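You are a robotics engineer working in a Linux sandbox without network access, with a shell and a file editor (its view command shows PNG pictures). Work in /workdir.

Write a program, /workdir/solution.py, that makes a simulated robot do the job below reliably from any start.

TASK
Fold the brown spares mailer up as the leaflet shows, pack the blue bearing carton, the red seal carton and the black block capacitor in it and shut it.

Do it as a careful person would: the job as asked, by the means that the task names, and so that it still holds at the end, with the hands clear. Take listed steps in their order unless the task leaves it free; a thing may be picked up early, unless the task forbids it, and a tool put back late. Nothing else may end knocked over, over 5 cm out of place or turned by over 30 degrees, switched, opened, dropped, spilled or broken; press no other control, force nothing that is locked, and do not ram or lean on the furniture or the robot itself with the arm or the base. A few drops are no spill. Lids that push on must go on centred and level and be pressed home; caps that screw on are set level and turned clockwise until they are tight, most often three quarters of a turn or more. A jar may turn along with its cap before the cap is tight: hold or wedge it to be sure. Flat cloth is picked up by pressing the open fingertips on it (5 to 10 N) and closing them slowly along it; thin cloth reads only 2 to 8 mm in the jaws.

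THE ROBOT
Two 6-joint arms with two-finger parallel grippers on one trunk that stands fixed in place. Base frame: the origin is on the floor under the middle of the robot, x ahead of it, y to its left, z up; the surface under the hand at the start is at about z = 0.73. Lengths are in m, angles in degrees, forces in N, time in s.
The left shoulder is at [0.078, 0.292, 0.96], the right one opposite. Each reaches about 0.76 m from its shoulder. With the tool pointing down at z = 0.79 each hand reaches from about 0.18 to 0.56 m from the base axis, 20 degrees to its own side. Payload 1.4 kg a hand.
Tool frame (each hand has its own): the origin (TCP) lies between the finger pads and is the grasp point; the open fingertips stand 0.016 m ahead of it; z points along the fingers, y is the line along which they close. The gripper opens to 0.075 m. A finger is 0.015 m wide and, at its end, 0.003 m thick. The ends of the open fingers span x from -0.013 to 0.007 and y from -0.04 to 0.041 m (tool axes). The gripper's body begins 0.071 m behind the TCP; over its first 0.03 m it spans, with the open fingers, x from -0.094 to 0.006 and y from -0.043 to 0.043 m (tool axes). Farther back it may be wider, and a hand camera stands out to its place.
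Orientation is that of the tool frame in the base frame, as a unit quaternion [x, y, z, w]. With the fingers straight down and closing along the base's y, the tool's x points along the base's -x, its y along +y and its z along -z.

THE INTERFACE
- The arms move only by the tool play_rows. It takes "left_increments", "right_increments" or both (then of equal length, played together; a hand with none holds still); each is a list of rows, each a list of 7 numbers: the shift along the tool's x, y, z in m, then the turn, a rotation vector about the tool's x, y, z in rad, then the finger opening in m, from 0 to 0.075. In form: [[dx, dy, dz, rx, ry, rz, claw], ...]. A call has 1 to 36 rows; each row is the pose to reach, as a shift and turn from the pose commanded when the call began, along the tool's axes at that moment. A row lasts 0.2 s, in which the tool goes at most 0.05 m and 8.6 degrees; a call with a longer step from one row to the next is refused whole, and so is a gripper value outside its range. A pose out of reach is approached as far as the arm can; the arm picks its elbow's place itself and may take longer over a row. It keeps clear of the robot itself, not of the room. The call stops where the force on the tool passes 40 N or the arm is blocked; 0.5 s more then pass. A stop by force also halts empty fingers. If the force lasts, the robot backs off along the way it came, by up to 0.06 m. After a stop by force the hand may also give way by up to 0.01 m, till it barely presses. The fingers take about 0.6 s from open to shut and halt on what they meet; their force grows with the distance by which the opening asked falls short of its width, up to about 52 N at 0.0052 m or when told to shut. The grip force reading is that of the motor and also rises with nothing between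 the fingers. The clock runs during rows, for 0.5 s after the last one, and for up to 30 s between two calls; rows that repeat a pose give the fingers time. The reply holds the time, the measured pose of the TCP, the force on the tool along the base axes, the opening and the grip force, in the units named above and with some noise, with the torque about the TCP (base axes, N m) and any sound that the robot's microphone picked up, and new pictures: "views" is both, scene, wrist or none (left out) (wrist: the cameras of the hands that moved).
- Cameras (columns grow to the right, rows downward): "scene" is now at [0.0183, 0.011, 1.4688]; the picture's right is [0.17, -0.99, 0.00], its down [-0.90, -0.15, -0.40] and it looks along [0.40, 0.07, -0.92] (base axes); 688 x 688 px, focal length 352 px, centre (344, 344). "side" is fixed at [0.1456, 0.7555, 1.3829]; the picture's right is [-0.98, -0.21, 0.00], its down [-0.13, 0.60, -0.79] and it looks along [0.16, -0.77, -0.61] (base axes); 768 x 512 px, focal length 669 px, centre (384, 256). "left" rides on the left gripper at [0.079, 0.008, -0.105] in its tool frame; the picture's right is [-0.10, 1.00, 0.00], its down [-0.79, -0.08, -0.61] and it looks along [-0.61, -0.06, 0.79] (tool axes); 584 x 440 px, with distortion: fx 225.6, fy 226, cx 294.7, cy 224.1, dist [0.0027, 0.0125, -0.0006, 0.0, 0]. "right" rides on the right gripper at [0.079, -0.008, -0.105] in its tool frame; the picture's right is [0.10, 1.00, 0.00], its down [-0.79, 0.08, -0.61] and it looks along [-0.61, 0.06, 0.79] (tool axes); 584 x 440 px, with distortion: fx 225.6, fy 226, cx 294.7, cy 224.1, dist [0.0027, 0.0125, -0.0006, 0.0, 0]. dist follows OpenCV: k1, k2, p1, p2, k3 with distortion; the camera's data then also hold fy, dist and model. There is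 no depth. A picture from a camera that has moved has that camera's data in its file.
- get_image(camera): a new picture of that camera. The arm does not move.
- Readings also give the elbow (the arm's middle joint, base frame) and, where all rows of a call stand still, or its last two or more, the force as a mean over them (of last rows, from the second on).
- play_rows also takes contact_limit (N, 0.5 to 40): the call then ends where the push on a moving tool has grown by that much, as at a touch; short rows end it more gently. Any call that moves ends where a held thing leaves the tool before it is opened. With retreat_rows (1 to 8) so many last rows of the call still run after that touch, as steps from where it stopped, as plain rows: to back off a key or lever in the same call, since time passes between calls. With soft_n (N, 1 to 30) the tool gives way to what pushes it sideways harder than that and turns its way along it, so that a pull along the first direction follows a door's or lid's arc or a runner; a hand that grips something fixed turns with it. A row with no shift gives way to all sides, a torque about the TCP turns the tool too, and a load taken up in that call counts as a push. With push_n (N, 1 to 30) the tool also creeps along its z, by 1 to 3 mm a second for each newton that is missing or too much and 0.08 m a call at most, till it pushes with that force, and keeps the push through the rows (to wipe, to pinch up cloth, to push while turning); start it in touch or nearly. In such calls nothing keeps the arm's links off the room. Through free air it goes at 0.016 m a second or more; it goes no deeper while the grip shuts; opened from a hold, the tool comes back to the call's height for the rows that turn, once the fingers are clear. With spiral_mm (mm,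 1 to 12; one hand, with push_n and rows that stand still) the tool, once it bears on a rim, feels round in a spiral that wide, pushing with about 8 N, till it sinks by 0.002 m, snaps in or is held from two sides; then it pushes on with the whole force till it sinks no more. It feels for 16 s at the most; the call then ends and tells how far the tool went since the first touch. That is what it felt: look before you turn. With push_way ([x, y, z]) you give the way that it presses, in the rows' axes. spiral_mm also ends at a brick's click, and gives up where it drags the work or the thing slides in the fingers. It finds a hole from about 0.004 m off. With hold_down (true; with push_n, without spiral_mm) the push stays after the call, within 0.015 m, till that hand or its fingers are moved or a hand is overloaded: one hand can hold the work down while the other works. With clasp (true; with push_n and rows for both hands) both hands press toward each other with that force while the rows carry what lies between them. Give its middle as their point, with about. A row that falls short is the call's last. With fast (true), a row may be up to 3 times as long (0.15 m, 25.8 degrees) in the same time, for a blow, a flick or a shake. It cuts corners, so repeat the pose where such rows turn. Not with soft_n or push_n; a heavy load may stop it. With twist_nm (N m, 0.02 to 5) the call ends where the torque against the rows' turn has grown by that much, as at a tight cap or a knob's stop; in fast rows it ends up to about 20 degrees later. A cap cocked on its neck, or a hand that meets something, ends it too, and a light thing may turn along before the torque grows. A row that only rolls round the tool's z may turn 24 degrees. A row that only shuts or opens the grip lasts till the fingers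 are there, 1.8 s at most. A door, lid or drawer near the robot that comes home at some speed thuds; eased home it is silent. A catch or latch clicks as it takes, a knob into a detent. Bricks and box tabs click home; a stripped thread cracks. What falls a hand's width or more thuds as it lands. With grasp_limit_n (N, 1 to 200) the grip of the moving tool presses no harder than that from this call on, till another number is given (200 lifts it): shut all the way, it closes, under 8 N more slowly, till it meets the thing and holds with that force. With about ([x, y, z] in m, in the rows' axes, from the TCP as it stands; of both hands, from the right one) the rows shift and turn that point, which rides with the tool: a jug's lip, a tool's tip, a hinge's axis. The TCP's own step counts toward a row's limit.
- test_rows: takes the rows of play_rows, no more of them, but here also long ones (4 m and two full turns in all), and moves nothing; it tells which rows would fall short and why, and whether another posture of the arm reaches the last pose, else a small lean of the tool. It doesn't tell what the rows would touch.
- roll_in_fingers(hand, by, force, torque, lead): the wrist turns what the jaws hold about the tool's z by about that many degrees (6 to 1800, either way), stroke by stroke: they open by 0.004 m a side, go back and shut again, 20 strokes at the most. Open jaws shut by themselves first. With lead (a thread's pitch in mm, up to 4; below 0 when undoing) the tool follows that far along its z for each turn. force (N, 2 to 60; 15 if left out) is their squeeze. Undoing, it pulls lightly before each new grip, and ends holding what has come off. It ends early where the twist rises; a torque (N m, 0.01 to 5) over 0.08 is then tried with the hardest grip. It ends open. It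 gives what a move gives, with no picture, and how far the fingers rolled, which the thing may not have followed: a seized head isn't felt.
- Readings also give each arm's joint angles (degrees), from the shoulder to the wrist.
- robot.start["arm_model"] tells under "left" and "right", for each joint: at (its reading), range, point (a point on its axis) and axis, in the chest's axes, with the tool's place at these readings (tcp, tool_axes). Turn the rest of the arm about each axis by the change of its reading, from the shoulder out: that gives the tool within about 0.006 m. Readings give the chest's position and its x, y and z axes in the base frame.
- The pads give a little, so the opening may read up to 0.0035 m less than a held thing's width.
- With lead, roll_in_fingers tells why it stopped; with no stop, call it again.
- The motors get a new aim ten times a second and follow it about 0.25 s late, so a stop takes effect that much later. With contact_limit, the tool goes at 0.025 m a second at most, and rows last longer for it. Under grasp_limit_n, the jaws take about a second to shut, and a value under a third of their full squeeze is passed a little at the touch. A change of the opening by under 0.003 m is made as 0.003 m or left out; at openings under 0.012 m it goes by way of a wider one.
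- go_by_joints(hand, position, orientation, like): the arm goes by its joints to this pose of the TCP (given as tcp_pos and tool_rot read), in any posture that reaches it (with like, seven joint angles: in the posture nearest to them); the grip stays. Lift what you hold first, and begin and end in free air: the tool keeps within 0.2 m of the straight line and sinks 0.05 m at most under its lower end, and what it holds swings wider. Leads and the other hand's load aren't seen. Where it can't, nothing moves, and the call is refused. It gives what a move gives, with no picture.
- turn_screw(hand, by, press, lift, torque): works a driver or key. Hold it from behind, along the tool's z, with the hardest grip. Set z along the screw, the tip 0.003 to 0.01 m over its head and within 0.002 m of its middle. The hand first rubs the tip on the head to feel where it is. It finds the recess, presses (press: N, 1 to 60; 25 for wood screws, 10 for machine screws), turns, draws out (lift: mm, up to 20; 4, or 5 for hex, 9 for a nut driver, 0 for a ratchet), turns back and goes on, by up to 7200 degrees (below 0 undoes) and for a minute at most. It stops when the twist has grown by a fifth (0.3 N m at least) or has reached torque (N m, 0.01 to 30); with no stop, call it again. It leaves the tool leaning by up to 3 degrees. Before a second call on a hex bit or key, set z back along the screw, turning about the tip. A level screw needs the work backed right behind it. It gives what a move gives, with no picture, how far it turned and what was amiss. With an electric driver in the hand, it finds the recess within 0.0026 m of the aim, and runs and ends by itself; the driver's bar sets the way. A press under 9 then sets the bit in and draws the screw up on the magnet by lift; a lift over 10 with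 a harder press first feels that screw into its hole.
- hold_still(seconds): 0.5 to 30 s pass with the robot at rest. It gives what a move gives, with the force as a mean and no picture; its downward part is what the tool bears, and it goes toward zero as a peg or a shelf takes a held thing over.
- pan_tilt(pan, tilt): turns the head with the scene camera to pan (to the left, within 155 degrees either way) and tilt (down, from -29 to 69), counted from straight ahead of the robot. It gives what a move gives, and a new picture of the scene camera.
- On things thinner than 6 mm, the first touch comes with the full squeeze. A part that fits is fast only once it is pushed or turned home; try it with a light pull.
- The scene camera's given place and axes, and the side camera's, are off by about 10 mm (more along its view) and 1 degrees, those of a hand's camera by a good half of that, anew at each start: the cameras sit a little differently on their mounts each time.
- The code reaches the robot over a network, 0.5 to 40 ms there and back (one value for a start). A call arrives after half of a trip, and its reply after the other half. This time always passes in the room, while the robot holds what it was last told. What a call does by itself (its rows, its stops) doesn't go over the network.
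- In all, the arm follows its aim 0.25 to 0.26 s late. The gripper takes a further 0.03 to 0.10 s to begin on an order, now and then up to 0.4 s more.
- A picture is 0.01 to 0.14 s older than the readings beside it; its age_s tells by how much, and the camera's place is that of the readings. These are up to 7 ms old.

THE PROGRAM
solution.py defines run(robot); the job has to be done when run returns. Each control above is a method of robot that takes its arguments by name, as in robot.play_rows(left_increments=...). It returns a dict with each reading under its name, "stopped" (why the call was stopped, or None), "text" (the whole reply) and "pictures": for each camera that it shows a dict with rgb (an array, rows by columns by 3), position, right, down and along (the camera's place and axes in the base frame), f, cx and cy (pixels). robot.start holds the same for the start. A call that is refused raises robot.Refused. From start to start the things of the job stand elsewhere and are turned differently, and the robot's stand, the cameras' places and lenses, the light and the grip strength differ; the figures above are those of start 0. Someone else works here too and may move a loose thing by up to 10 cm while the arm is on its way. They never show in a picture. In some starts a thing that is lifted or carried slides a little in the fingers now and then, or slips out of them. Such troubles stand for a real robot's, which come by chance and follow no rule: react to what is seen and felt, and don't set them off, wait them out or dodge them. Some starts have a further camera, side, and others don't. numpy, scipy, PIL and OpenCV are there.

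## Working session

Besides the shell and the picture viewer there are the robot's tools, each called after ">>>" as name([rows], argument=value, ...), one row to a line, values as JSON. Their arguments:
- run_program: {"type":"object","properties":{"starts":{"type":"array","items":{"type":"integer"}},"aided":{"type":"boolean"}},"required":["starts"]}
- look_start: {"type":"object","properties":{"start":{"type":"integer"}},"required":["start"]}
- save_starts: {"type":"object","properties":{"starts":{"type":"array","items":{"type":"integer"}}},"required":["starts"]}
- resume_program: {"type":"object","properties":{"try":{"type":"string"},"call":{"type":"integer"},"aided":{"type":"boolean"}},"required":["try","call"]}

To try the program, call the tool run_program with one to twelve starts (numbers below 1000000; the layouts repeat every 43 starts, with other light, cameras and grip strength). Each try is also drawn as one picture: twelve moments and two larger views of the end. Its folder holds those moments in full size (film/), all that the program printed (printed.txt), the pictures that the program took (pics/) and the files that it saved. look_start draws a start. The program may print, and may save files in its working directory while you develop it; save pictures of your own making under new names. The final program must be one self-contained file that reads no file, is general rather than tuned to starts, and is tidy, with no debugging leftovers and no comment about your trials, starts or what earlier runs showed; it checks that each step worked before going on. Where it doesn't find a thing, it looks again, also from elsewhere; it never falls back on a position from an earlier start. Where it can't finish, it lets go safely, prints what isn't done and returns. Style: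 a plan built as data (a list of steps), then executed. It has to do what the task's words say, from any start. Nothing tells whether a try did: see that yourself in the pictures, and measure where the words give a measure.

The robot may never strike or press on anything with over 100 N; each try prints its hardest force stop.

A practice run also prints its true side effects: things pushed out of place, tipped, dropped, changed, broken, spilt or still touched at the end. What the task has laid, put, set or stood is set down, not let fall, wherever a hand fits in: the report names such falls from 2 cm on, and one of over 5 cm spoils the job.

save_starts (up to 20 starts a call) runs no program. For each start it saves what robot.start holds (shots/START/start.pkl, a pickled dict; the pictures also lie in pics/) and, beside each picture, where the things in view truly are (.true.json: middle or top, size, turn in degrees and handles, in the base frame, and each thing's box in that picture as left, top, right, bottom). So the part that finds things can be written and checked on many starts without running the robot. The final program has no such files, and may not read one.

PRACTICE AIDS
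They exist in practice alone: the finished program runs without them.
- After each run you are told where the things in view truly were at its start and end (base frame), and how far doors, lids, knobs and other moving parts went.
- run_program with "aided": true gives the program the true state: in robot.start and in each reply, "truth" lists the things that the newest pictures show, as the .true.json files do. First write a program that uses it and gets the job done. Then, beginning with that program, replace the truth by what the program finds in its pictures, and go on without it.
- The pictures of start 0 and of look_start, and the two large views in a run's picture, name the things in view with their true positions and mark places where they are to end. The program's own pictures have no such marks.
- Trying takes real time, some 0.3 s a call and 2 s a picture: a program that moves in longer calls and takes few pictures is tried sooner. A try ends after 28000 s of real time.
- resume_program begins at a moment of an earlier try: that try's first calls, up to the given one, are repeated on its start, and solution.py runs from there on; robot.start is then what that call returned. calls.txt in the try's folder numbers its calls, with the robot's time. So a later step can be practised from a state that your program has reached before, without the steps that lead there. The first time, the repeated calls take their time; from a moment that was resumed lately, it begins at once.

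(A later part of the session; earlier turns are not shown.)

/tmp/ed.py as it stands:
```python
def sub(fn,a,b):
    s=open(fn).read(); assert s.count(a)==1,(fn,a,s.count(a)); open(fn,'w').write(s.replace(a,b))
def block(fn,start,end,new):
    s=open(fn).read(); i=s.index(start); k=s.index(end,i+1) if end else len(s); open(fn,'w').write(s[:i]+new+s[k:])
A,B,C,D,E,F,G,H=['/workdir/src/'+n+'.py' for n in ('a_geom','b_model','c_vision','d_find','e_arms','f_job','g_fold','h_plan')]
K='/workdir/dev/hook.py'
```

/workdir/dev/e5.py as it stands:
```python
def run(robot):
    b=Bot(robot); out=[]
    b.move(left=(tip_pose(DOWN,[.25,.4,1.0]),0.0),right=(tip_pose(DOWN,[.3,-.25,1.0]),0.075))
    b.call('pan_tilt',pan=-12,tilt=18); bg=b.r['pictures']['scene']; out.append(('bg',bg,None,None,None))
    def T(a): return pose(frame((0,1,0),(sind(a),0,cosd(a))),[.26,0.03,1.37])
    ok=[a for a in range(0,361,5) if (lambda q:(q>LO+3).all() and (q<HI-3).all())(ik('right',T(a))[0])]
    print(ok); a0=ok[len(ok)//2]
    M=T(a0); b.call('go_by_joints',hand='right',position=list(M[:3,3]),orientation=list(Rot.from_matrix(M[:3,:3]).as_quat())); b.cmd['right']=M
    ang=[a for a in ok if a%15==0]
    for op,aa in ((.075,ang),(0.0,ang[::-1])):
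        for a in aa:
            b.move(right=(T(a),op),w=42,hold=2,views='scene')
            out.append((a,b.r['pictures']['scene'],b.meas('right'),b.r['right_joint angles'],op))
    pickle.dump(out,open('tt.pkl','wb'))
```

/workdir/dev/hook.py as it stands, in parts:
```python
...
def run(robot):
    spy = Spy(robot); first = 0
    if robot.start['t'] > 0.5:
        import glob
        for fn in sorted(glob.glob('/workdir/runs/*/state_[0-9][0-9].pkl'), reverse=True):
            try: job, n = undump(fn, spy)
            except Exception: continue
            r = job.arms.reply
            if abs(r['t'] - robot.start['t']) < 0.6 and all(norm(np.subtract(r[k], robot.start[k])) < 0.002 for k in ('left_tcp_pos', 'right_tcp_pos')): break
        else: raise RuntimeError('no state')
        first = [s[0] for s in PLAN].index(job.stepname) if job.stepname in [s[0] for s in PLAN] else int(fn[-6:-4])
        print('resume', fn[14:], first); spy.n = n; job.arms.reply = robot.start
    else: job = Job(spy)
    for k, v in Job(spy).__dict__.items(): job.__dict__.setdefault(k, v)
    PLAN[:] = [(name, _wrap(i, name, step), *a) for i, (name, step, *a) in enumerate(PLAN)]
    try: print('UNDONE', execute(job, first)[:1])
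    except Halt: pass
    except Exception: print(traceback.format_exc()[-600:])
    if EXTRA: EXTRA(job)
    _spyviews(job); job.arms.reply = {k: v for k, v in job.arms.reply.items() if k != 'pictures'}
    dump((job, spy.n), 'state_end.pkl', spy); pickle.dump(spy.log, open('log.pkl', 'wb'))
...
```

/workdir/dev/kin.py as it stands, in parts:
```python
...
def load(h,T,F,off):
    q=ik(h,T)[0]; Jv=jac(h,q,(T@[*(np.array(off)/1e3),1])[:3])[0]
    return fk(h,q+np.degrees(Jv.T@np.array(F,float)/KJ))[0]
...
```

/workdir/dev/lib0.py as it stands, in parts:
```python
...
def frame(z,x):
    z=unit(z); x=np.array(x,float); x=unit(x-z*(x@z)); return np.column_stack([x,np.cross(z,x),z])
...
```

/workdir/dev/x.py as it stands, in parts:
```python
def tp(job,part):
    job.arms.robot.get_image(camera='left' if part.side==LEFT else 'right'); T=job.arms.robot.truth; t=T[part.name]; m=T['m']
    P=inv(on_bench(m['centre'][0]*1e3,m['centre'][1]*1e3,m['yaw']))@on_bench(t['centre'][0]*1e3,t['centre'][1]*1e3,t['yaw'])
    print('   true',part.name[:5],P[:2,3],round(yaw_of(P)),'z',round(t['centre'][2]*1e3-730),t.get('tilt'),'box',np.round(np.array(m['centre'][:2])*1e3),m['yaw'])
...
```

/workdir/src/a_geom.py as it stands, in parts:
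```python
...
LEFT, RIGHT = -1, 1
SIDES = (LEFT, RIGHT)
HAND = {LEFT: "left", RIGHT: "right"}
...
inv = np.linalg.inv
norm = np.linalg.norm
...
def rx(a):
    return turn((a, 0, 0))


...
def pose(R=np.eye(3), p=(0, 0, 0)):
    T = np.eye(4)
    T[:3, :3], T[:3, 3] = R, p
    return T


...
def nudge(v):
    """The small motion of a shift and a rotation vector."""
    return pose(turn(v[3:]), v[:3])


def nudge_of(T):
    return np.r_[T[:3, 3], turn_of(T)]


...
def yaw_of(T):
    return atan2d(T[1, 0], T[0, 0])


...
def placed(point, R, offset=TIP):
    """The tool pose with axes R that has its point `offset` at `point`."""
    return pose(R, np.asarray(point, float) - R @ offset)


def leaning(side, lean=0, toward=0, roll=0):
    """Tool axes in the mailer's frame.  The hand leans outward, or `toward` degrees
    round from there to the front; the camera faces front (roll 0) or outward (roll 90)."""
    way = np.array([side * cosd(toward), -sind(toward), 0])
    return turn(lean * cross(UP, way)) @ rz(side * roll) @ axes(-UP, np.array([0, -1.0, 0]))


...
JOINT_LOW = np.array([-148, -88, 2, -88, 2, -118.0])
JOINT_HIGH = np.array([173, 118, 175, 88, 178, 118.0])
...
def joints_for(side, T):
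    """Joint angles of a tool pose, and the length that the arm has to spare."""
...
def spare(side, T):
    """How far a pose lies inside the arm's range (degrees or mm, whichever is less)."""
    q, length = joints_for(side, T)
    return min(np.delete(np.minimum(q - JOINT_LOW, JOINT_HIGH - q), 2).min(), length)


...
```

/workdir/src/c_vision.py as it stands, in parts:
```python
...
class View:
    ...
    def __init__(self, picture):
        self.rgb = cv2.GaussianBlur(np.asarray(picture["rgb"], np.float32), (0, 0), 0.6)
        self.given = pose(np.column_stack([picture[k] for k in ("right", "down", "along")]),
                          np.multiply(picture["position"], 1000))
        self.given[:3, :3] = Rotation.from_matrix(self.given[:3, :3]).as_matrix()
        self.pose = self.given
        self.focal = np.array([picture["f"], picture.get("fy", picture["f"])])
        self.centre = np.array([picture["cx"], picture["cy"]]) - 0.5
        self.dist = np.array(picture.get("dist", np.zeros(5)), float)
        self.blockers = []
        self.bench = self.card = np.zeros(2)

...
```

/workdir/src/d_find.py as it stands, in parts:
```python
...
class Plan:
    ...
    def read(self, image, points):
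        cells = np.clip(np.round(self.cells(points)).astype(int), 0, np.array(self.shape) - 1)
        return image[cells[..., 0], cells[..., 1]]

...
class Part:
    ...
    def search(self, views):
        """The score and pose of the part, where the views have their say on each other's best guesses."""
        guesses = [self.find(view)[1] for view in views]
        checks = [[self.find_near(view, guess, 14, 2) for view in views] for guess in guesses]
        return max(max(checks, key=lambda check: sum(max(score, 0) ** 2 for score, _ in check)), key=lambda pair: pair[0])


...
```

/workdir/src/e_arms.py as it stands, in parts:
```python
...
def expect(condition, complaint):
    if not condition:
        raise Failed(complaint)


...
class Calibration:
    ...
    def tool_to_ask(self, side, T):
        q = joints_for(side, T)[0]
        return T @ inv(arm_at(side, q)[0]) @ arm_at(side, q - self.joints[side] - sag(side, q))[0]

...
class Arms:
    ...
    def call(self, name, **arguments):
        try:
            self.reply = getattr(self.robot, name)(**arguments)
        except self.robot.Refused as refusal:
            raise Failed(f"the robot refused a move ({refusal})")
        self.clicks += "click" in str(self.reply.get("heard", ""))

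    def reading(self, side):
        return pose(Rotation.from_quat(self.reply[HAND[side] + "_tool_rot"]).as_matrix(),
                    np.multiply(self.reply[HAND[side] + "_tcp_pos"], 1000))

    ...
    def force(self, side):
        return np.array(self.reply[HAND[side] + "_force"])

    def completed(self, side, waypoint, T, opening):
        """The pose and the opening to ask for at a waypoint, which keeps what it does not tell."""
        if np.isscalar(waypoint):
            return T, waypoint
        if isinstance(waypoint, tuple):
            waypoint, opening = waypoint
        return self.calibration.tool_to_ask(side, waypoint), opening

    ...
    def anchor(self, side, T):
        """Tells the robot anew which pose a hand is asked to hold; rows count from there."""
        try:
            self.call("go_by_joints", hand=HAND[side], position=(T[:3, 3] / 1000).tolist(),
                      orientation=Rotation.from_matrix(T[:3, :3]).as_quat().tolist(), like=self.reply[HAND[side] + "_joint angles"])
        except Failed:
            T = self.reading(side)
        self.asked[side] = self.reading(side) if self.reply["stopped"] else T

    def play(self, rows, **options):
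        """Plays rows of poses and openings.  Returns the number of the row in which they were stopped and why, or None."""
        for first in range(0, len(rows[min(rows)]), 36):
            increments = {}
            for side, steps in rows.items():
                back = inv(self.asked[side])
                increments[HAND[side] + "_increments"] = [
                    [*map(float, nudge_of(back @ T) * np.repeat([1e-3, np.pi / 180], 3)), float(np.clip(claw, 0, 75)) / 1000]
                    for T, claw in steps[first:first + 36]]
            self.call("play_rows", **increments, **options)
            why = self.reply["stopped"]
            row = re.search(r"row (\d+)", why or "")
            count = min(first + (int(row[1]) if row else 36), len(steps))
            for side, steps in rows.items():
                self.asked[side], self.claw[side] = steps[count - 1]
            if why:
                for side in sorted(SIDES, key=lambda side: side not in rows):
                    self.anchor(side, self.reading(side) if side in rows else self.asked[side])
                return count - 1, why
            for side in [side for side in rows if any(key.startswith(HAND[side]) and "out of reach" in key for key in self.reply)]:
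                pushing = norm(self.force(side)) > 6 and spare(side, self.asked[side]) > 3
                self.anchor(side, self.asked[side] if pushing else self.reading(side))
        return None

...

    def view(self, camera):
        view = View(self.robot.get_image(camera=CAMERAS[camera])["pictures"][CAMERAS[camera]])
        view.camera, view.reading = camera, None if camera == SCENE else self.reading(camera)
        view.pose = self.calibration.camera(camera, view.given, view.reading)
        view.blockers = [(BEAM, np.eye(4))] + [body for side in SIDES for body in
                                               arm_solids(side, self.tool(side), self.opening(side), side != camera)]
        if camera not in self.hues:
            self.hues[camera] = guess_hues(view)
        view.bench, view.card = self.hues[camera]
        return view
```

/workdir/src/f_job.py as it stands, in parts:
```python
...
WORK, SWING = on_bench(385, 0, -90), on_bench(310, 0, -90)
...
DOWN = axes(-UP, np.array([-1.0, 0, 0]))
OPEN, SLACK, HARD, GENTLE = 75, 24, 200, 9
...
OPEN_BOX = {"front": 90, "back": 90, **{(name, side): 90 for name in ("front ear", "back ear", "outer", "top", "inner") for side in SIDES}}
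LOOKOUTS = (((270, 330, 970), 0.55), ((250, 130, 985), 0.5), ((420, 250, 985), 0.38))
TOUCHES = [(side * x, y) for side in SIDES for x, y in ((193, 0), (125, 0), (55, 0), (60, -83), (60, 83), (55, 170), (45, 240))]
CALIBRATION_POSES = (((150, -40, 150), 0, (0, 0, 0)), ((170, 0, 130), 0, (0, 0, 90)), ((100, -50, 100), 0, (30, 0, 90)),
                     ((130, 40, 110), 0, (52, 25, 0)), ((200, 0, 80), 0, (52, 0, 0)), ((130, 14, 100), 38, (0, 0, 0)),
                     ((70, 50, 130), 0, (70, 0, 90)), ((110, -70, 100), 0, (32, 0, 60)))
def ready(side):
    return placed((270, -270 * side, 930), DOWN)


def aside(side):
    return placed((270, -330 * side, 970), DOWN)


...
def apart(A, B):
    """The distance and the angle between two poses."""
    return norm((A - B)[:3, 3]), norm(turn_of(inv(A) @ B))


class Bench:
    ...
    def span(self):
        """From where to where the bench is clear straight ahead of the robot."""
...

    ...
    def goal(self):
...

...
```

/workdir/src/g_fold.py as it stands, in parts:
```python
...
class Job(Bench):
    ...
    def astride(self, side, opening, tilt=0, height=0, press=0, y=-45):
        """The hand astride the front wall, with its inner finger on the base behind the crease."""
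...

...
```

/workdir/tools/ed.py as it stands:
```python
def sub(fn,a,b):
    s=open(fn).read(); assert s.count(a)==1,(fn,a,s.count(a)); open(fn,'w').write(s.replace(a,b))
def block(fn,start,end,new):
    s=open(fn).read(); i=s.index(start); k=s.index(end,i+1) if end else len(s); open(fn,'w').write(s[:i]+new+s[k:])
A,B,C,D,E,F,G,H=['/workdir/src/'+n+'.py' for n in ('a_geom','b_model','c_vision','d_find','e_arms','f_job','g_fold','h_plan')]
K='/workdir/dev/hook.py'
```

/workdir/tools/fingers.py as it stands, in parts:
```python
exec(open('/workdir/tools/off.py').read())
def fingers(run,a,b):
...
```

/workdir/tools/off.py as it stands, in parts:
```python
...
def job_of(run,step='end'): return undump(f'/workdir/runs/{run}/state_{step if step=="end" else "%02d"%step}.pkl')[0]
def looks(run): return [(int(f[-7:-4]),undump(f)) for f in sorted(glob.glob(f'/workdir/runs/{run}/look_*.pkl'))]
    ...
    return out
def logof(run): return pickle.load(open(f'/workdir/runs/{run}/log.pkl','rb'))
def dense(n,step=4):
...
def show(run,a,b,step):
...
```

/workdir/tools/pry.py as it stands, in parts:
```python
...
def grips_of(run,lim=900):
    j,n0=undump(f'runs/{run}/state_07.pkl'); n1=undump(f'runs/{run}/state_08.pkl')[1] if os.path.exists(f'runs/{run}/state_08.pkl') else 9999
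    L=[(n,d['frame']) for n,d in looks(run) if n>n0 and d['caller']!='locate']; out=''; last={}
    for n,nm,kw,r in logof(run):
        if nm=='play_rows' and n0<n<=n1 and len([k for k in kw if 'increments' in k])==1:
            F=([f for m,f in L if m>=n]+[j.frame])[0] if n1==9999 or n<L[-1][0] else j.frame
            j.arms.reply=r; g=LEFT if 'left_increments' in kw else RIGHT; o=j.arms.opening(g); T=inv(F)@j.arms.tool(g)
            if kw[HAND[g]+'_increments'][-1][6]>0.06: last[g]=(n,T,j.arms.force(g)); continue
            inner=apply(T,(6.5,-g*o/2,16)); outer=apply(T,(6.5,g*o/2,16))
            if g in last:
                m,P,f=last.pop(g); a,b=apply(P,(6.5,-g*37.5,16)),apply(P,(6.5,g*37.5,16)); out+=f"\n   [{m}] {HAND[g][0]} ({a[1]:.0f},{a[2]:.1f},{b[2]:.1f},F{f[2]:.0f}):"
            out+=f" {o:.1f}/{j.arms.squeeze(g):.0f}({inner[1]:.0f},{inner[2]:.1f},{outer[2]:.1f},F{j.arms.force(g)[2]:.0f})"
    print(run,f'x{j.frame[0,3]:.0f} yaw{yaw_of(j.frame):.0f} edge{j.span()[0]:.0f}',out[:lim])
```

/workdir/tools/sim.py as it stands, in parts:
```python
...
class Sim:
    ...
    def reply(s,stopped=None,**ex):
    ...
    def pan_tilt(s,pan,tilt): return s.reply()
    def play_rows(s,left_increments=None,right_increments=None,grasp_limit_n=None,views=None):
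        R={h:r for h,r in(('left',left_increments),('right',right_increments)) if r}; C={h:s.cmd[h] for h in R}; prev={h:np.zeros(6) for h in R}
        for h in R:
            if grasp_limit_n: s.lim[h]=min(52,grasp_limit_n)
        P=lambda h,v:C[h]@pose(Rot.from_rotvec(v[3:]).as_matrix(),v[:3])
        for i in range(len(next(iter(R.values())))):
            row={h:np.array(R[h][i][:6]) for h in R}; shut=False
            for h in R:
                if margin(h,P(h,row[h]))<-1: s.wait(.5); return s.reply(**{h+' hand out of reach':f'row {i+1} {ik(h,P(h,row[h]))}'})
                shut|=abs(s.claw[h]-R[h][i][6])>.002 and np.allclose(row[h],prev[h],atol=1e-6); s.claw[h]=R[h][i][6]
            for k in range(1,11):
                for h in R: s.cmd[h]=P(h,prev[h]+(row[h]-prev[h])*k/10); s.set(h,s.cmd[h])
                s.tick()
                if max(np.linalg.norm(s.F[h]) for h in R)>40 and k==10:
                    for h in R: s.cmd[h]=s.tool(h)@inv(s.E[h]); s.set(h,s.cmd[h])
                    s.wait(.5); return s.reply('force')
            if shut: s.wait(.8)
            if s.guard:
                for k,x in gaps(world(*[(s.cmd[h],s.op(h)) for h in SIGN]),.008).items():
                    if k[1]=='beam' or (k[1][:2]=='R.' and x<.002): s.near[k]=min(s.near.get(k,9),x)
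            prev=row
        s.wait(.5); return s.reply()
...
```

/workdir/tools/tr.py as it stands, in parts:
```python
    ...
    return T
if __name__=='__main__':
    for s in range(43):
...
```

```bash
cd /workdir; cat > /tmp/t.py <<'E'
exec(open('/workdir/tools/off.py').read())
for n,l in looks('116_start126'):
    if 60<n<200:
        m=l['truth'].get('m'); print(n,l['caller'],np.round(l['frame'][:2,3]),round(yaw_of(l['frame'])),m and (np.round(np.array(m['centre'][:2])*1e3),m['yaw']))
for n,nm,kw,r in logof('116_start126'):
    if 92<=n<=104 and nm!='get_image':
        inc=kw.get('right_increments')
        print(n,nm,len(inc) if inc else '',np.round(np.array(inc[-1])*1e3,0) if inc else kw,np.round(np.array(r['right_tcp_pos'])*1e3),r['right_joint angles'],r['stopped'],[ (k,v) for k,v in r.items() if 'reach' in k])
j=job_of('116_start126',7); print(j.goal()[:2,3], j.span(), j.frame[:2,3]); print(j.arms.calibration.joints)
for y in (-44.5,-41.5):
  T=j.astride(RIGHT,OPEN,-1.2,y=y); A=j.arms.calibration.tool_to_ask(RIGHT,T); print(T[:3,3],A[:3,3],spare(RIGHT,T))
E
python /tmp/t.py; sed -n '/^def joints_for/,/^def arm_solids/p' src/a_geom.py | head -70
```

```text
67 find_flat [416. -65.] -128 (array([414., -54.]), -126.0)
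83 find_flat [417. -67.] -128 (array([373.,   5.]), -92.0)
95 find_flat [377.  -6.] -93 (array([366.,   9.]), -89.0)
99 locate [370.  -2.] -91 (array([366.,   9.]), -89.0)
134 action [369.  -0.] -91 (array([344.,   6.]), -92.0)
144 locate [369.  -0.] -91 (array([344.,   6.]), -92.0)
198 locate [347.  -4.] -94 (array([341.,  10.]), -92.0)
92 play_rows 14 [  96.  -58. -208.  335.  -37.    4.    0.] [ 253. -305.  985.] [-2.8, -7.8, 0.0, 110.8, 76.8, 87.8, -3.6] None []
96 play_rows 16 [  -11.   246.   174.  -395.  -362. -1528.    75.] [259. -54. 821.] [44.9, 10.3, 0.0, 133.9, 14.9, 68.6, -41.6] None []
100 play_rows 4 [ 31.   1.  57.  18.   0. -10.  75.] [257. -52. 756.] [45.9, 22.5, 0.0, 138.7, -3.1, 69.3, -41.0] None []
101 play_rows 1 [ 1.  0.  1. -0.  0.  0. 75.] [257. -52. 754.] [45.8, 23.1, 0.0, 138.7, -3.5, 69.3, -41.0] None []
102 play_rows 1 [ 1.  0.  1. -0.  0.  0. 75.] [257. -53. 753.] [45.8, 23.3, 0.0, 138.9, -3.9, 69.4, -41.0] None []
103 play_rows 1 [ 1.  0.  1. -0.  0.  0. 75.] [257. -53. 752.] [45.7, 23.5, 0.0, 138.8, -4.0, 69.4, -41.0] None []
104 play_rows 6 [ 26.  29.  -3. -92. 100.  93.  75.] [253. -55. 749.] [46.0, 23.6, 0.0, 139.5, -4.3, 69.6, -40.5] None []
[365.   0.] (290, 750) [370.5  -2.2]
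{-1: array([ 1. , -1.3,  0.3, -4.1, -3.3, -7.9]), 1: array([-1. , -1.2,  0.3,  0.3,  2.2,  0.1])}
[286.9 -79.7 749.4] [281.7 -68.8 749.5] 67.65750792759039
[289.9 -79.7 749.4] [284.8 -68.8 749.5] 67.52925991831827
def joints_for(side, T):
    """Joint angles of a tool pose, and the length that the arm has to spare."""
    x, z = T[:3, 0], T[:3, 2]
    d = T[:3, 3] - HAND_LENGTH * z - HAND_OFFSET * x - shoulder(side)
    bearing = atan2d(d[1], d[0])
    out, across = np.array([cosd(bearing), sind(bearing), 0]), np.array([-sind(bearing), cosd(bearing), 0])
    u = unit([z @ out, z[2]])
    r, h = np.hypot(d[0], d[1]) - 20 - WRIST_LINK * u[0], d[2] - WRIST_LINK * u[1]
    span = np.clip(np.hypot(r, h), 100, FULL_SPAN)
    elbow = np.degrees(np.arccos((span ** 2 - UPPER_ARM ** 2 - FOREARM ** 2) / (2 * UPPER_ARM * FOREARM)))
    q2 = atan2d(r, h) - atan2d(FOREARM * sind(elbow), UPPER_ARM + FOREARM * cosd(elbow))
    q3 = elbow + ELBOW_BEND
    q4 = atan2d(u[0], u[1]) % 360 - q2 - q3
    q5 = 90 - side * np.degrees(np.arcsin(np.clip(z @ across, -1, 1)))
    pivot = unit(cross(across, z))
    q6 = side * atan2d(cross(pivot, x) @ z, pivot @ x)
    return np.array([side * bearing, q2, q3, q4, q5, q6]), FULL_SPAN - np.hypot(r, h)


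def arm_at(side, q):
    """Tool pose, joint places and joint axes of an arm with joint angles q."""
    out = np.array([cosd(side * q[0]), sind(side * q[0]), 0])
    across = cross(UP, out)

    def way(a):
        return sind(a) * out + cosd(a) * UP

    first = shoulder(side) + 20 * out
    elbow = first + UPPER_ARM * way(q[1])
    fourth = elbow + FOREARM * way(q[1] + q[2] - ELBOW_BEND)
    u = way(q[1] + q[2] + q[3])
    wrist, pivot = fourth + WRIST_LINK * u, cross(across, u)
    z = sind(q[4]) * u + side * cosd(q[4]) * across
    x = cosd(q[5]) * pivot + side * sind(q[5]) * cross(z, pivot)
    T = pose(np.column_stack([x, cross(z, x), z]), wrist + HAND_LENGTH * z + HAND_OFFSET * x)
    return (T, np.array([shoulder(side), first, elbow, fourth, wrist, wrist]),
            np.array([side * UP, across, across, across, side * pivot, side * z]))


def spare(side, T):
    """How far a pose lies inside the arm's range (degrees or mm, whichever is less)."""
    q, length = joints_for(side, T)
    return min(np.delete(np.minimum(q - JOINT_LOW, JOINT_HIGH - q), 2).min(), length)


def loaded(side, T, force, offset=TIP):
    """The pose to command so that the soft arm, held at T, pushes with `force`."""
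    q = joints_for(side, T)[0]
    _, places, ways = arm_at(side, q)
    torques = np.cross(ways, apply(T, offset) - places) @ force
    return arm_at(side, q + np.degrees(torques / JOINT_STIFFNESS))[0]


def finger_part(rows, way):
    return Solid([(x, way * y, z) for z, x0, x1, thick in rows for x in (x0, x1) for y in (0, thick)])


FINGER_ROWS = ((16, -7, 6.5, 3), (0, -17, 7, 5), (-10, -27, 7, 7), (-30, -46, 7, 15),
               (-42, -60, 7, 20), (-52, -77, 7, 24), (-58, -96, 7, 25), (-71, -96, 7, 25))
FINGER = {way: [finger_part(FINGER_ROWS[a:b], way) for a, b in ((0, 3), (2, 5), (4, 8))] for way in (-1, 1)}
PALM = [Solid(block((-97, 10), (-50, 50), (-90, -71))), Solid(drum(2, (-44, 0), 31, (-200, -90)))]
CAMERA_MOUNT = [Solid(block((-15, 80), (-10, 10), (-134, -122))), Solid(block((66, 103), (-22, 22), (-140, -102)))]
WRIST = [Solid(drum(0, (0, 0), 32, (-92, -36)) + block((-92, -36), (-32, 32), (-50,))),
         Solid(drum(1, (0, -74), 36, (-38, 38)) + block((-40, 30), (-38, 38), (-44,)))]
LIMB = Solid(drum(2, (0, 0), 45, (-25, 270)))
BEAM = Solid(block((-80, 155), (-430, 430), (795, 880)))


def arm_solids(side, T, opening, camera=True):
```

```bash
cd /workdir; cat > /tmp/t.py <<'E'
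exec(open('/workdir/tools/off.py').read())
import sys
def rd(r,h): return pose(Rotation.from_quat(r[h+'_tool_rot']).as_matrix(),np.multiply(r[h+'_tcp_pos'],1000))
def replay(run):
    j=job_of(run,0); A={HAND[s]:j.arms.asked[s] for s in SIDES}; out=[]
    for n,nm,kw,r in logof(run):
        if nm=='go_by_joints': A[kw['hand']]=pose(Rotation.from_quat(kw['orientation']).as_matrix(),np.multiply(kw['position'],1000))
        if nm=='play_rows':
            for h in A:
                if h+'_increments' in kw:
                    v=np.array(kw[h+'_increments'][-1][:6])*np.repeat([1e3,180/np.pi],3); A[h]=A[h]@nudge(v)
                    if r['stopped']: A[h]=rd(r,h)
                    out.append((n,h,(rd(r,h)-A[h])[:3,3],norm(r[h+'_force']),[k for k in r if 'reach' in k or 'short' in k or 'limit' in k]))
    return out
if __name__=='__main__':
  for n,h,d,f,k in replay('116_start126'):
    if h=='right' and n<100 and (n>66 or n<6): print(n,np.round(d),round(f),k)
  print({k for n,nm,kw,r in logof('116_start126') for k in r})
E
python /tmp/t.py; cp /tmp/t.py tools/replay.py
```

```text
1 [-1.  0.  1.] 2 []
68 [-22.  13.   1.] 1 []
69 [-22.  13.   2.] 1 []
70 [-30.  19.   4.] 3 []
71 [-38.  21.   7.] 5 []
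72 [-45.  21.   8.] 7 []
73 [-49.  19.   8.] 10 []
74 [-49.  16.   8.] 9 []
75 [-51.  14.   8.] 12 []
76 [-45.  12.   5.] 11 []
77 [-41.  11.   5.] 10 []
78 [-38.  10.   4.] 12 []
79 [-22.  12.  -1.] 1 []
80 [-22.  15.   0.] 1 []
84 [-22.  13.   0.] 1 []
85 [-22.  13.   2.] 4 []
86 [-28.  18.   3.] 4 []
87 [-33.  21.   6.] 5 []
88 [-36.  20.   7.] 8 []
89 [-39.  20.   7.] 9 []
90 [-41.  19.   7.] 10 []
91 [-23.  13.  -1.] 1 []
92 [-22.  15.  -1.] 0 []
96 [-23.  14.  -0.] 1 []
{'right_tool_rot', 'stopped in row 1 (right hand)', 'right_torque', 'left_tcp_pos', 'right_joint angles', 'stopped (right hand)', 'right_tcp_pos', 'chest position', 'right_force', 'left_finger_force', 'taken', 'left_opening', 'left_torque', 'left_force', 'left hand out of reach, approached as far as the arm can', 'left_elbow', 'left_tool_rot', 'heard', 'stopped in row 12 (left hand)', 'head pan, tilt', 't', "left joints allow a turn about the tool's z of", 'right_opening', 'chest axes', 'right hand out of reach, approached as far as the arm can', 'right_finger_force', 'left_mean force', "right joints allow a turn about the tool's z of", 'stops so far', 'stopped', 'left_joint angles', 'right_elbow', 'stopped in row 2 (left hand)', 'right_mean force'}
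```

```bash
cd /workdir; cat > /tmp/t.py <<'E'
__name__='x'
exec(open('/workdir/tools/replay.py').read())
for n,h,d,f,k in replay('116_start126'):
    if n<69 and (h=='right' or n>33): print(n,h[0],np.round(d),round(f),k,end=' | ')
print()
for n,nm,kw,r in logof('116_start126'):
    if 38<n<68 and nm=='go_by_joints': print(n,kw)
E
python /tmp/t.py; sed -n 38,68p runs/116_start126/calls.txt | cut -c1-150
```

```text
1 r [-1.  0.  1.] 2 [] | 7 r [-1.  0. -1.] 1 [] | 10 r [-1. -1. -0.] 1 [] | 13 r [ 1. -1. -0.] 1 [] | 16 r [-0.  0.  0.] 1 [] | 19 r [ 1. -0.  1.] 1 [] | 22 r [-0.  0.  1.] 1 [] | 25 r [ 0. -0. -0.] 0 [] | 28 r [0. 0. 0.] 0 [] | 31 r [ 1. -1.  0.] 1 [] | 33 r [-1. -1.  0.] 1 [] | 37 l [0. 0. 0.] 1 [] | 37 r [-0.  1.  0.] 2 [] | 41 l [-41. -29.  -2.] 2 ['left hand out of reach, approached as far as the arm can'] | 41 r [-21.  14.   0.] 2 ['left hand out of reach, approached as far as the arm can'] | 46 l [-1.  0. -0.] 0 [] | 48 l [-1.  0.  1.] 2 [] | 49 l [-0.  0.  1.] 1 [] | 50 l [-0. -0.  0.] 1 [] | 51 l [-2.  0. -0.] 1 [] | 52 l [-2. -0.  0.] 1 [] | 53 l [ 1. -0.  0.] 1 [] | 54 l [ 0.  0. -0.] 0 [] | 55 l [ 0. -1. -1.] 1 [] | 57 l [-0. -0. -0.] 1 [] | 58 l [-1.  1. -0.] 1 [] | 59 l [ 0. -0.  0.] 1 [] | 60 l [-1. -1.  1.] 1 [] | 61 l [-0. -1.  1.] 2 [] | 62 l [-1. -0. -1.] 1 [] | 63 l [ 1.  1. -1.] 1 [] | 64 l [ 1. -0. -0.] 2 [] | 64 r [-22.  14.   1.] 1 [] | 68 l [ 0. -1.  3.] 2 [] | 68 r [-22.  13.   1.] 1 [] | 
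42 {'hand': 'left', 'position': [0.3657, 0.2328, 1.0017], 'orientation': [-0.0789973536329792, 0.9959666356765479, 0.0369987605622814, -0.020999296535348905], 'like': [11.4, 22.0, 0.0, 73.8, 87.7, 93.4, 20.6]}
38 51.4 s get_image
39 51.5 s get_image
40 51.5 s get_image
41 55.8 s play_rows
42 56.5 s go_by_joints
43 56.6 s get_image
44 56.6 s get_image
45 56.7 s get_image
46 59.5 s play_rows
47 59.6 s get_image
48 61.1 s play_rows
49 63.0 s play_rows
50 66.1 s play_rows
51 68.3 s play_rows
52 69.5 s play_rows
53 70.4 s play_rows
54 73.8 s play_rows
55 76.5 s play_rows
56 76.6 s get_image
57 78.2 s play_rows
58 80.2 s play_rows
59 82.5 s play_rows
60 85.5 s play_rows
61 86.7 s play_rows
62 87.6 s play_rows
63 91.2 s play_rows
64 93.2 s play_rows
65 93.2 s get_image
66 93.3 s get_image
67 93.3 s get_image
68 99.4 s play_rows
```

```bash
cd /workdir; cat > /tmp/t.py <<'E'
__name__='x'
exec(open('/workdir/tools/replay.py').read())
import os
for d in sorted(glob.glob('/workdir/runs/*')):
    run=os.path.basename(d)
    if run[:3] not in ('092','094','109','116') or not os.path.exists(d+'/log.pkl'): continue
    try: R=replay(run)
    except Exception as e: print(run,'ERR',e); continue
    bad=[(n,h[0],int(norm(x))) for n,h,x,f,k in R if norm(x)>12 and f<3.5 and not k]
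    reach=[(n,k[0],len(kw.get(k.split()[0]+'_increments',[])),'both' if 'left_increments' in kw and 'right_increments' in kw else '',str(r[k])[:14]) for n,nm,kw,r in logof(run) for k in r if 'out of reach' in k]
    if bad or reach: print(run,len(bad),bad[:3],reach[:4])
E
python /tmp/t.py; python - <<'E'
import pickle
for n,nm,kw,r in pickle.load(open('/workdir/runs/116_start126/log.pkl','rb')):
    if n==41: print(len(kw['left_increments']),{k:v for k,v in r.items() if 'taken' in k or 'reach' in k or k=='t'})
E
```

```text
092_start2 7 [(75, 'l', 13), (111, 'l', 16), (113, 'r', 12)] []
092_start35 22 [(259, 'l', 20), (294, 'l', 13), (296, 'l', 14)] []
092_start64 4 [(384, 'l', 12), (385, 'l', 15), (386, 'l', 18)] []
092_start82 1 [(167, 'l', 14)] []
094_start35 1 [(391, 'l', 15)] []
094_start4 3 [(416, 'l', 12), (435, 'r', 12), (436, 'r', 12)] []
094_start42 2 [(403, 'l', 16), (410, 'l', 13)] [(420, 'l', 1, '', 'row 1 (row 1: ')]
094_start58 3 [(386, 'l', 12), (388, 'l', 15), (394, 'l', 13)] [(224, 'l', 1, '', 'row 1 (row 1: ')]
094_start8 0 [] [(245, 'r', 1, '', 'row 1 (row 1: '), (253, 'r', 1, '', 'row 1 (row 1: '), (262, 'r', 1, '', 'row 1 (row 1: ')]
094_start82 2 [(374, 'l', 13), (382, 'l', 13)] []
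109_start108 3 [(131, 'l', 17), (145, 'r', 12), (151, 'r', 15)] [(182, 'l', 1, '', 'row 1 (row 1: ')]
109_start109 2 [(363, 'l', 13), (390, 'r', 12)] []
109_start111 3 [(369, 'l', 14), (370, 'l', 17), (377, 'l', 12)] []
109_start113 1 [(397, 'l', 15)] []
109_start114 2 [(397, 'l', 14), (399, 'l', 16)] []
109_start116 4 [(183, 'r', 12), (396, 'l', 12), (402, 'l', 14)] []
109_start117 1 [(404, 'l', 13)] []
109_start118 3 [(368, 'l', 13), (369, 'l', 16), (370, 'l', 16)] [(209, 'l', 1, '', 'row 1 (row 1: ')]
109_start99 8 [(113, 'r', 12), (371, 'r', 15), (379, 'r', 13)] [(356, 'r', 10, 'both', 'row 6 (row 6: '), (429, 'r', 10, 'both', 'row 6 (row 6: '), (444, 'r', 6, '', 'row 5 (row 5: ')]
116_start108 2 [(381, 'l', 14), (383, 'l', 16)] [(184, 'l', 1, '', 'row 1 (row 1: ')]
116_start112 1 [(123, 'l', 12)] []
116_start116 3 [(81, 'r', 17), (397, 'l', 13), (405, 'l', 12)] []
116_start119 2 [(407, 'l', 13), (415, 'l', 13)] []
116_start122 2 [(447, 'l', 15), (453, 'l', 12)] [(467, 'l', 1, '', 'row 1 (row 1: ')]
116_start123 1 [(74, 'l', 22)] []
116_start124 1 [(499, 'l', 13)] []
116_start126 18 [(64, 'r', 25), (68, 'r', 25), (69, 'r', 25)] [(41, 'l', 10, 'both', 'row 7 (row 7: '), (108, 'r', 4, '', 'row 4 (row 4: '), (152, 'r', 2, '', 'row 1 (row 1: '), (154, 'r', 8, '', 'row 2 (row 2: ')]
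116_start127 4 [(84, 'r', 13), (378, 'l', 13), (380, 'l', 15)] []
10 {'t': 55.8, 'left hand out of reach, approached as far as the arm can': 'row 7 (row 7: joint 4 at its end (1 is at the shoulder); short by 0.025 m and 1.0 degrees)'}
```

```bash
cd /workdir; cat > /tmp/t.py <<'E'
__name__='x'
exec(open('/workdir/tools/replay.py').read())
for run,st in (('116_start126',0),('109_start99',0),('119_start108',19)):
    j=job_of(run,st); A={HAND[s]:j.arms.asked[s] for s in SIDES}
    for n,nm,kw,r in logof(run):
        if nm=='go_by_joints': A[kw['hand']]=pose(Rotation.from_quat(kw['orientation']).as_matrix(),np.multiply(kw['position'],1000))
        if nm=='play_rows':
            for h in A:
                if h+'_increments' in kw:
                    P=[A[h]@nudge(np.array(v[:6])*np.repeat([1e3,180/np.pi],3)) for v in kw[h+'_increments']]; A[h]=P[-1]
                    if r['stopped']: A[h]=rd(r,h)
                    k=[k for k in r if 'reach' in k]
                    if k and len(P)>1: print(run,n,h,k[0][:5],r[k[0]][:7],r[k[0]][-36:],'dist to rows',[int(apart(p,rd(r,h))[0]) for p in P])
E
python /tmp/t.py
```

```text
116_start126 41 left left  row 7 ( ); short by 0.025 m and 1.0 degrees) dist to rows [123, 98, 73, 49, 24, 2, 25, 50, 50, 50]
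116_start126 41 right left  row 7 ( ); short by 0.025 m and 1.0 degrees) dist to rows [159, 132, 106, 80, 53, 27, 1, 25, 25, 25]
116_start126 108 right right row 4 ( y; short by 0.005 m and 1.0 degrees) dist to rows [43, 33, 24, 17]
116_start126 152 right right row 1 ( y; short by 0.004 m and 1.0 degrees) dist to rows [43, 43]
116_start126 154 right right row 2 ( y; short by 0.006 m and 2.0 degrees) dist to rows [47, 54, 60, 66, 72, 78, 85, 85]
109_start99 356 left right row 6 ( ); short by 0.009 m and 4.0 degrees) dist to rows [15, 12, 9, 7, 4, 1, 2, 5, 9, 12]
109_start99 356 right right row 6 ( ); short by 0.009 m and 4.0 degrees) dist to rows [67, 51, 36, 20, 5, 10, 29, 55, 81, 108]
109_start99 429 left right row 6 ( ); short by 0.017 m and 7.0 degrees) dist to rows [61, 55, 48, 42, 35, 29, 30, 32, 34, 37]
109_start99 429 right right row 6 ( ); short by 0.017 m and 7.0 degrees) dist to rows [59, 44, 29, 13, 1, 16, 32, 57, 83, 109]
109_start99 444 right right row 5 ( ); short by 0.017 m and 0.0 degrees) dist to rows [51, 34, 17, 3, 17, 33]
119_start108 363 left left  row 10  ); short by 0.002 m and 7.0 degrees) dist to rows [10, 9, 8, 7, 6, 5, 4, 3, 2, 1, 0, 1, 2, 2]
119_start108 365 left left  row 1 ( e; short by 0.004 m and 3.0 degrees) dist to rows [8, 9, 11, 14, 18, 21, 24, 28, 32]
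119_start108 368 left left  row 2 ( ); short by 0.023 m and 0.0 degrees) dist to rows [5, 28, 51, 66, 88, 113, 140, 168, 196, 224, 253, 281, 310]
119_start108 407 right right row 11  ); short by 0.002 m and 6.0 degrees) dist to rows [9, 8, 7, 6, 4, 3, 2, 1, 0, 1, 2, 3, 5, 6]
119_start108 409 right right row 1 ( ); short by 0.003 m and 2.0 degrees) dist to rows [2, 5, 9, 12, 16, 20, 23, 27, 30]
119_start108 412 right right row 1 ( r); short by 0.01 m and 0.0 degrees) dist to rows [12, 35, 58, 72, 92, 115, 139, 164, 190, 216, 242, 268]
```

```bash
cd /workdir; cat > /tmp/e.py <<'E'
exec(open('/workdir/tools/ed.py').read())
block(E,'    def play(self, rows, **options):','    def view(self, camera):','''    def short(self, side):
        """What the robot says if the last row played was out of a hand's reach."""
        return "".join(text for key, text in self.reply.items() if key.startswith(HAND[side]) and "out of reach" in key)

    def play(self, rows, **options):
        """Plays rows of poses and openings.  If one is stopped or out of reach, which ends them, returns its number,
        why it was stopped and the hands that fell short."""
        for first in range(0, len(rows[min(rows)]), 36):
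            increments = {}
            for side, steps in rows.items():
                back = inv(self.asked[side])
                increments[HAND[side] + "_increments"] = [
                    [*map(float, nudge_of(back @ T) * np.repeat([1e-3, np.pi / 180], 3)), float(np.clip(claw, 0, 75)) / 1000]
                    for T, claw in steps[first:first + 36]]
            self.call("play_rows", **increments, **options)
            why, short = self.reply["stopped"], [side for side in rows if self.short(side)]
            row = re.search(r"row (\\d+)", why or "".join(map(self.short, short)))
            count = min(first + (int(row[1]) if row else 36), len(steps))
            for side, steps in rows.items():
                self.asked[side], self.claw[side] = steps[count - 1]
            for side in sorted(SIDES, key=lambda side: side not in rows) if why else short:
                pushing = not why and norm(self.force(side)) > 6 and spare(side, self.asked[side]) > 3
                self.anchor(side, self.asked[side] if pushing or side not in rows else self.reading(side))
            if why or short:
                return count - 1, why, short
        return None

    def move(self, paths, speed=150, spin=35, dwell=0, may_stop=False, laden=False, **options):
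        """Plays the waypoints of one hand or both, and returns whether they were played to the end.  A waypoint out of
        reach is left out.  Card that snaps away from the fingers stops the robot as a lost load would; only a laden
        hand takes that for one."""
        for _ in range(5):
            rows, numbers = self.rows(paths, speed, spin)
            stop = self.play({side: steps + steps[-1:] * dwell for side, steps in rows.items()}, **options)
            if stop is None:
                return True
            row, why, short = stop
            if why and (laden or "left the tool" not in why):
                break
            if not why and row >= len(numbers) - 1:
                return True
            number = numbers[min(row, len(numbers) - 1)]
            paths = {side: list(path[min(number, len(path) - 1):]) for side, path in paths.items()}
            for side in short:
                paths[side][0] = self.completed(side, paths[side][0], self.asked[side], self.claw[side])[1]
        expect(may_stop, why or "the hand cannot reach that far")
        return False

''')
E
python /tmp/e.py; cat > /tmp/t.py <<'E'
exec(open('/workdir/tools/off.py').read())
for p,_ in LOOKOUTS+(((420,250,940),0),((400,250,960),0)): print(p,spare(LEFT,placed(p,DOWN)), joints_for(LEFT,placed(p,DOWN))[0])
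for (x,y,z),tilt,lean in CALIBRATION_POSES: print([round(spare(side,WORK @ placed((side * x, y, z), rx(tilt) @ leaning(side, *lean)))) for side in SIDES])
print(spare(LEFT,ready(LEFT)),spare(LEFT,aside(LEFT)),JOINT_LOW,JOINT_HIGH)
E
python /tmp/t.py
```

```text
(270, 330, 970) 11.145698560034916 [ -6.7  -3.5 106.7  76.9  90.   -6.7]
(250, 130, 985) 7.7153673286423725 [36.   3.8 95.9 80.3 90.  36. ]
(420, 250, 985) -1.660962736071582 [ 7.1 32.5 57.8 89.7 90.   7.1]
(420, 250, 940) 9.620020786548963 [ 7.1 30.8 70.8 78.4 90.   7.1]
(400, 250, 960) 7.445853128635932 [ 7.4 26.  73.4 80.6 90.   7.4]
[28, 28]
[31, 31]
[60, 60]
[45, 45]
[37, 37]
[68, 68]
[21, 21]
[59, 59]
20.296788272469698 11.145698560034916 [-148.  -88.    2.  -88.    2. -118.] [173. 118. 175.  88. 178. 118.]
```

```bash
cd /workdir; cat > /tmp/e.py <<'E'
exec(open('/workdir/tools/ed.py').read())
sub(E,'''            if not why and row >= len(numbers) - 1:
                return True
            number = numbers[min(row, len(numbers) - 1)]
            paths = {side: list(path[min(number, len(path) - 1):]) for side, path in paths.items()}
            for side in short:
                paths[side][0] = self.completed(side, paths[side][0], self.asked[side], self.claw[side])[1]
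''','''            number = numbers[min(row, len(numbers) - 1)]
            paths = {side: path[min(number, len(path) - 1) + (side in short):] for side, path in paths.items()}
            paths = {side: path for side, path in paths.items() if path}
            if not paths:
                return True
''')
sub(F,'((250, 130, 985), 0.5), ((420, 250, 985), 0.38))','((250, 130, 975), 0.5), ((420, 250, 945), 0.38))')
E
python /tmp/e.py; sed -n '/def move(self/,/return False/p' src/e_arms.py; cat > /tmp/t.py <<'E'
exec(open('/workdir/tools/off.py').read())
show('109_start119',123,201,7)
E
python /tmp/t.py | awk 'NR>2' | cut -c1-60 | paste - - | cut -c1-130
```

```text
    def move(self, paths, speed=150, spin=35, dwell=0, may_stop=False, laden=False, **options):
        """Plays the waypoints of one hand or both, and returns whether they were played to the end.  A waypoint out of
        reach is left out.  Card that snaps away from the fingers stops the robot as a lost load would; only a laden
        hand takes that for one."""
        for _ in range(5):
            rows, numbers = self.rows(paths, speed, spin)
            stop = self.play({side: steps + steps[-1:] * dwell for side, steps in rows.items()}, **options)
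            if stop is None:
                return True
            row, why, short = stop
            if why and (laden or "left the tool" not in why):
                break
            number = numbers[min(row, len(numbers) - 1)]
            paths = {side: path[min(number, len(path) - 1) + (side in short):] for side, path in paths.items()}
            paths = {side: path for side, path in paths.items() if path}
            if not paths:
                return True
        expect(may_stop, why or "the hand cannot reach that far")
        return False
129 r[71,-84,11] o74.9 g0 F[1,-1,0] 	130 r[71,-84,9] o74.9 g0 F[0,0,1] 
131 r[71,-84,7] o74.9 g0 F[1,1,0] 	132 r[71,-84,6] o74.6 g0 F[1,-1,4] 
133 r[74,-88,3] o74.6 g0 F[1,-1,22] 	134 r[74,-88,3] o74.6 g0 F[0,-2,21] 
135 r[74,-86,3] o67.8 g10 F[1,0,18] 	136 r[74,-84,6] o67.5 g10 F[-1,-1,17] 
137 r[75,-83,8] o67.5 g9 F[1,-1,21] 	138 l[-72,-84,12] o74.9 g0 F[0,0,1] 
139 l[-72,-83,11] o74.9 g0 F[-1,0,0] 	140 l[-71,-82,10] o74.9 g0 F[-1,0,0] 
141 l[-70,-82,9] o74.9 g0 F[-1,1,0] 	142 l[-70,-81,7] o74.9 g0 F[-2,-3,4] 
143 l[-70,-81,6] o74.9 g0 F[-1,-3,7] 	144 l[-74,-84,4] o74.9 g0 F[0,0,20] 
145 l[-74,-84,4] o74.9 g0 F[-1,-1,22] 	146 l[-74,-83,4] o68.2 g8 F[0,1,17] 
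147 r[75,-87,8] o74.6 g0 F[1,-3,24] 	148 r[73,-87,13] o74.9 g0 F[1,-1,0] 
149 r[70,-84,15] o74.9 g0 F[0,1,-1] 	150 l[-74,-80,8] o67.8 g7 F[0,-2,22] 
151 l[-73,-78,12] o65.6 g11 F[0,-1,22] 	152 l[-73,-76,16] o65.0 g7 F[1,-2,21] 
153 l[-71,-77,23] o60.5 g0 F[0,0,0] 	159 l[-72,-77,22] o60.5 g0 F[0,0,0] 
160 l[-102,-42,117] o60.5 g0 F[-1,0,-1] 	161 l[-276,-85,200] o60.5 g0 F[0,0,0] 
162 r[71,-85,15] o74.9 g0 F[0,0,0] 	163 r[109,-83,115] o74.9 g0 F[0,0,-2] 
164 r[264,-92,200] o74.9 g0 F[0,-1,-1] 	165 l[-73,-84,76] o72.6 g0 F[0,-1,0] r[71,-84,76] o74.9 g0 F
169 r[70,-84,14] o74.9 g0 F[0,1,0] 	170 r[70,-85,11] o74.9 g0 F[0,-2,0] 
171 r[71,-85,10] o74.9 g0 F[0,-1,1] 	172 r[71,-85,9] o74.9 g0 F[1,-2,-1] 
173 r[71,-85,8] o74.9 g0 F[1,-1,4] 	174 r[71,-85,7] o74.9 g0 F[3,-2,10] 
175 r[74,-88,6] o74.6 g0 F[1,-3,23] 	176 r[73,-88,6] o74.9 g0 F[0,-2,20] 
177 r[72,-85,6] o64.3 g8 F[0,1,19] 	178 r[74,-83,8] o64.0 g8 F[1,-1,20] 
179 r[73,-81,12] o61.4 g10 F[0,-2,21] 	180 r[73,-78,16] o61.1 g8 F[-1,-1,21] 
181 r[73,-76,19] o58.2 g8 F[0,-4,20] 	182 l[-75,-82,14] o72.6 g0 F[0,-1,0] 
183 l[-71,-82,12] o72.6 g0 F[-1,0,0] 	184 l[-71,-82,12] o72.6 g0 F[0,0,0] 
185 l[-70,-82,12] o72.6 g0 F[1,0,-1] 	186 l[-70,-82,11] o72.6 g0 F[-1,-1,1] 
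187 l[-70,-82,9] o72.6 g0 F[-1,0,0] 	188 l[-69,-81,8] o72.6 g0 F[-1,-1,1] 
189 l[-69,-82,7] o72.3 g0 F[-1,-1,4] 	190 l[-74,-83,5] o72.3 g0 F[1,1,18] 
191 l[-75,-86,4] o74.9 g0 F[0,-1,23] 	192 l[-74,-76,3] o50.2 g7 F[1,2,14] 
193 r[73,-81,23] o73.9 g0 F[0,-1,24] 	194 r[72,-83,29] o74.9 g0 F[-1,1,-1] 
195 r[71,-85,16] o74.9 g0 F[1,-1,1] 	196 l[-72,-71,8] o43.2 g7 F[1,-2,23] 
197 l[-71,-63,9] o31.7 g3 F[2,0,17] 	198 l[-71,-55,8] o18.2 g3 F[2,-1,22] 
```

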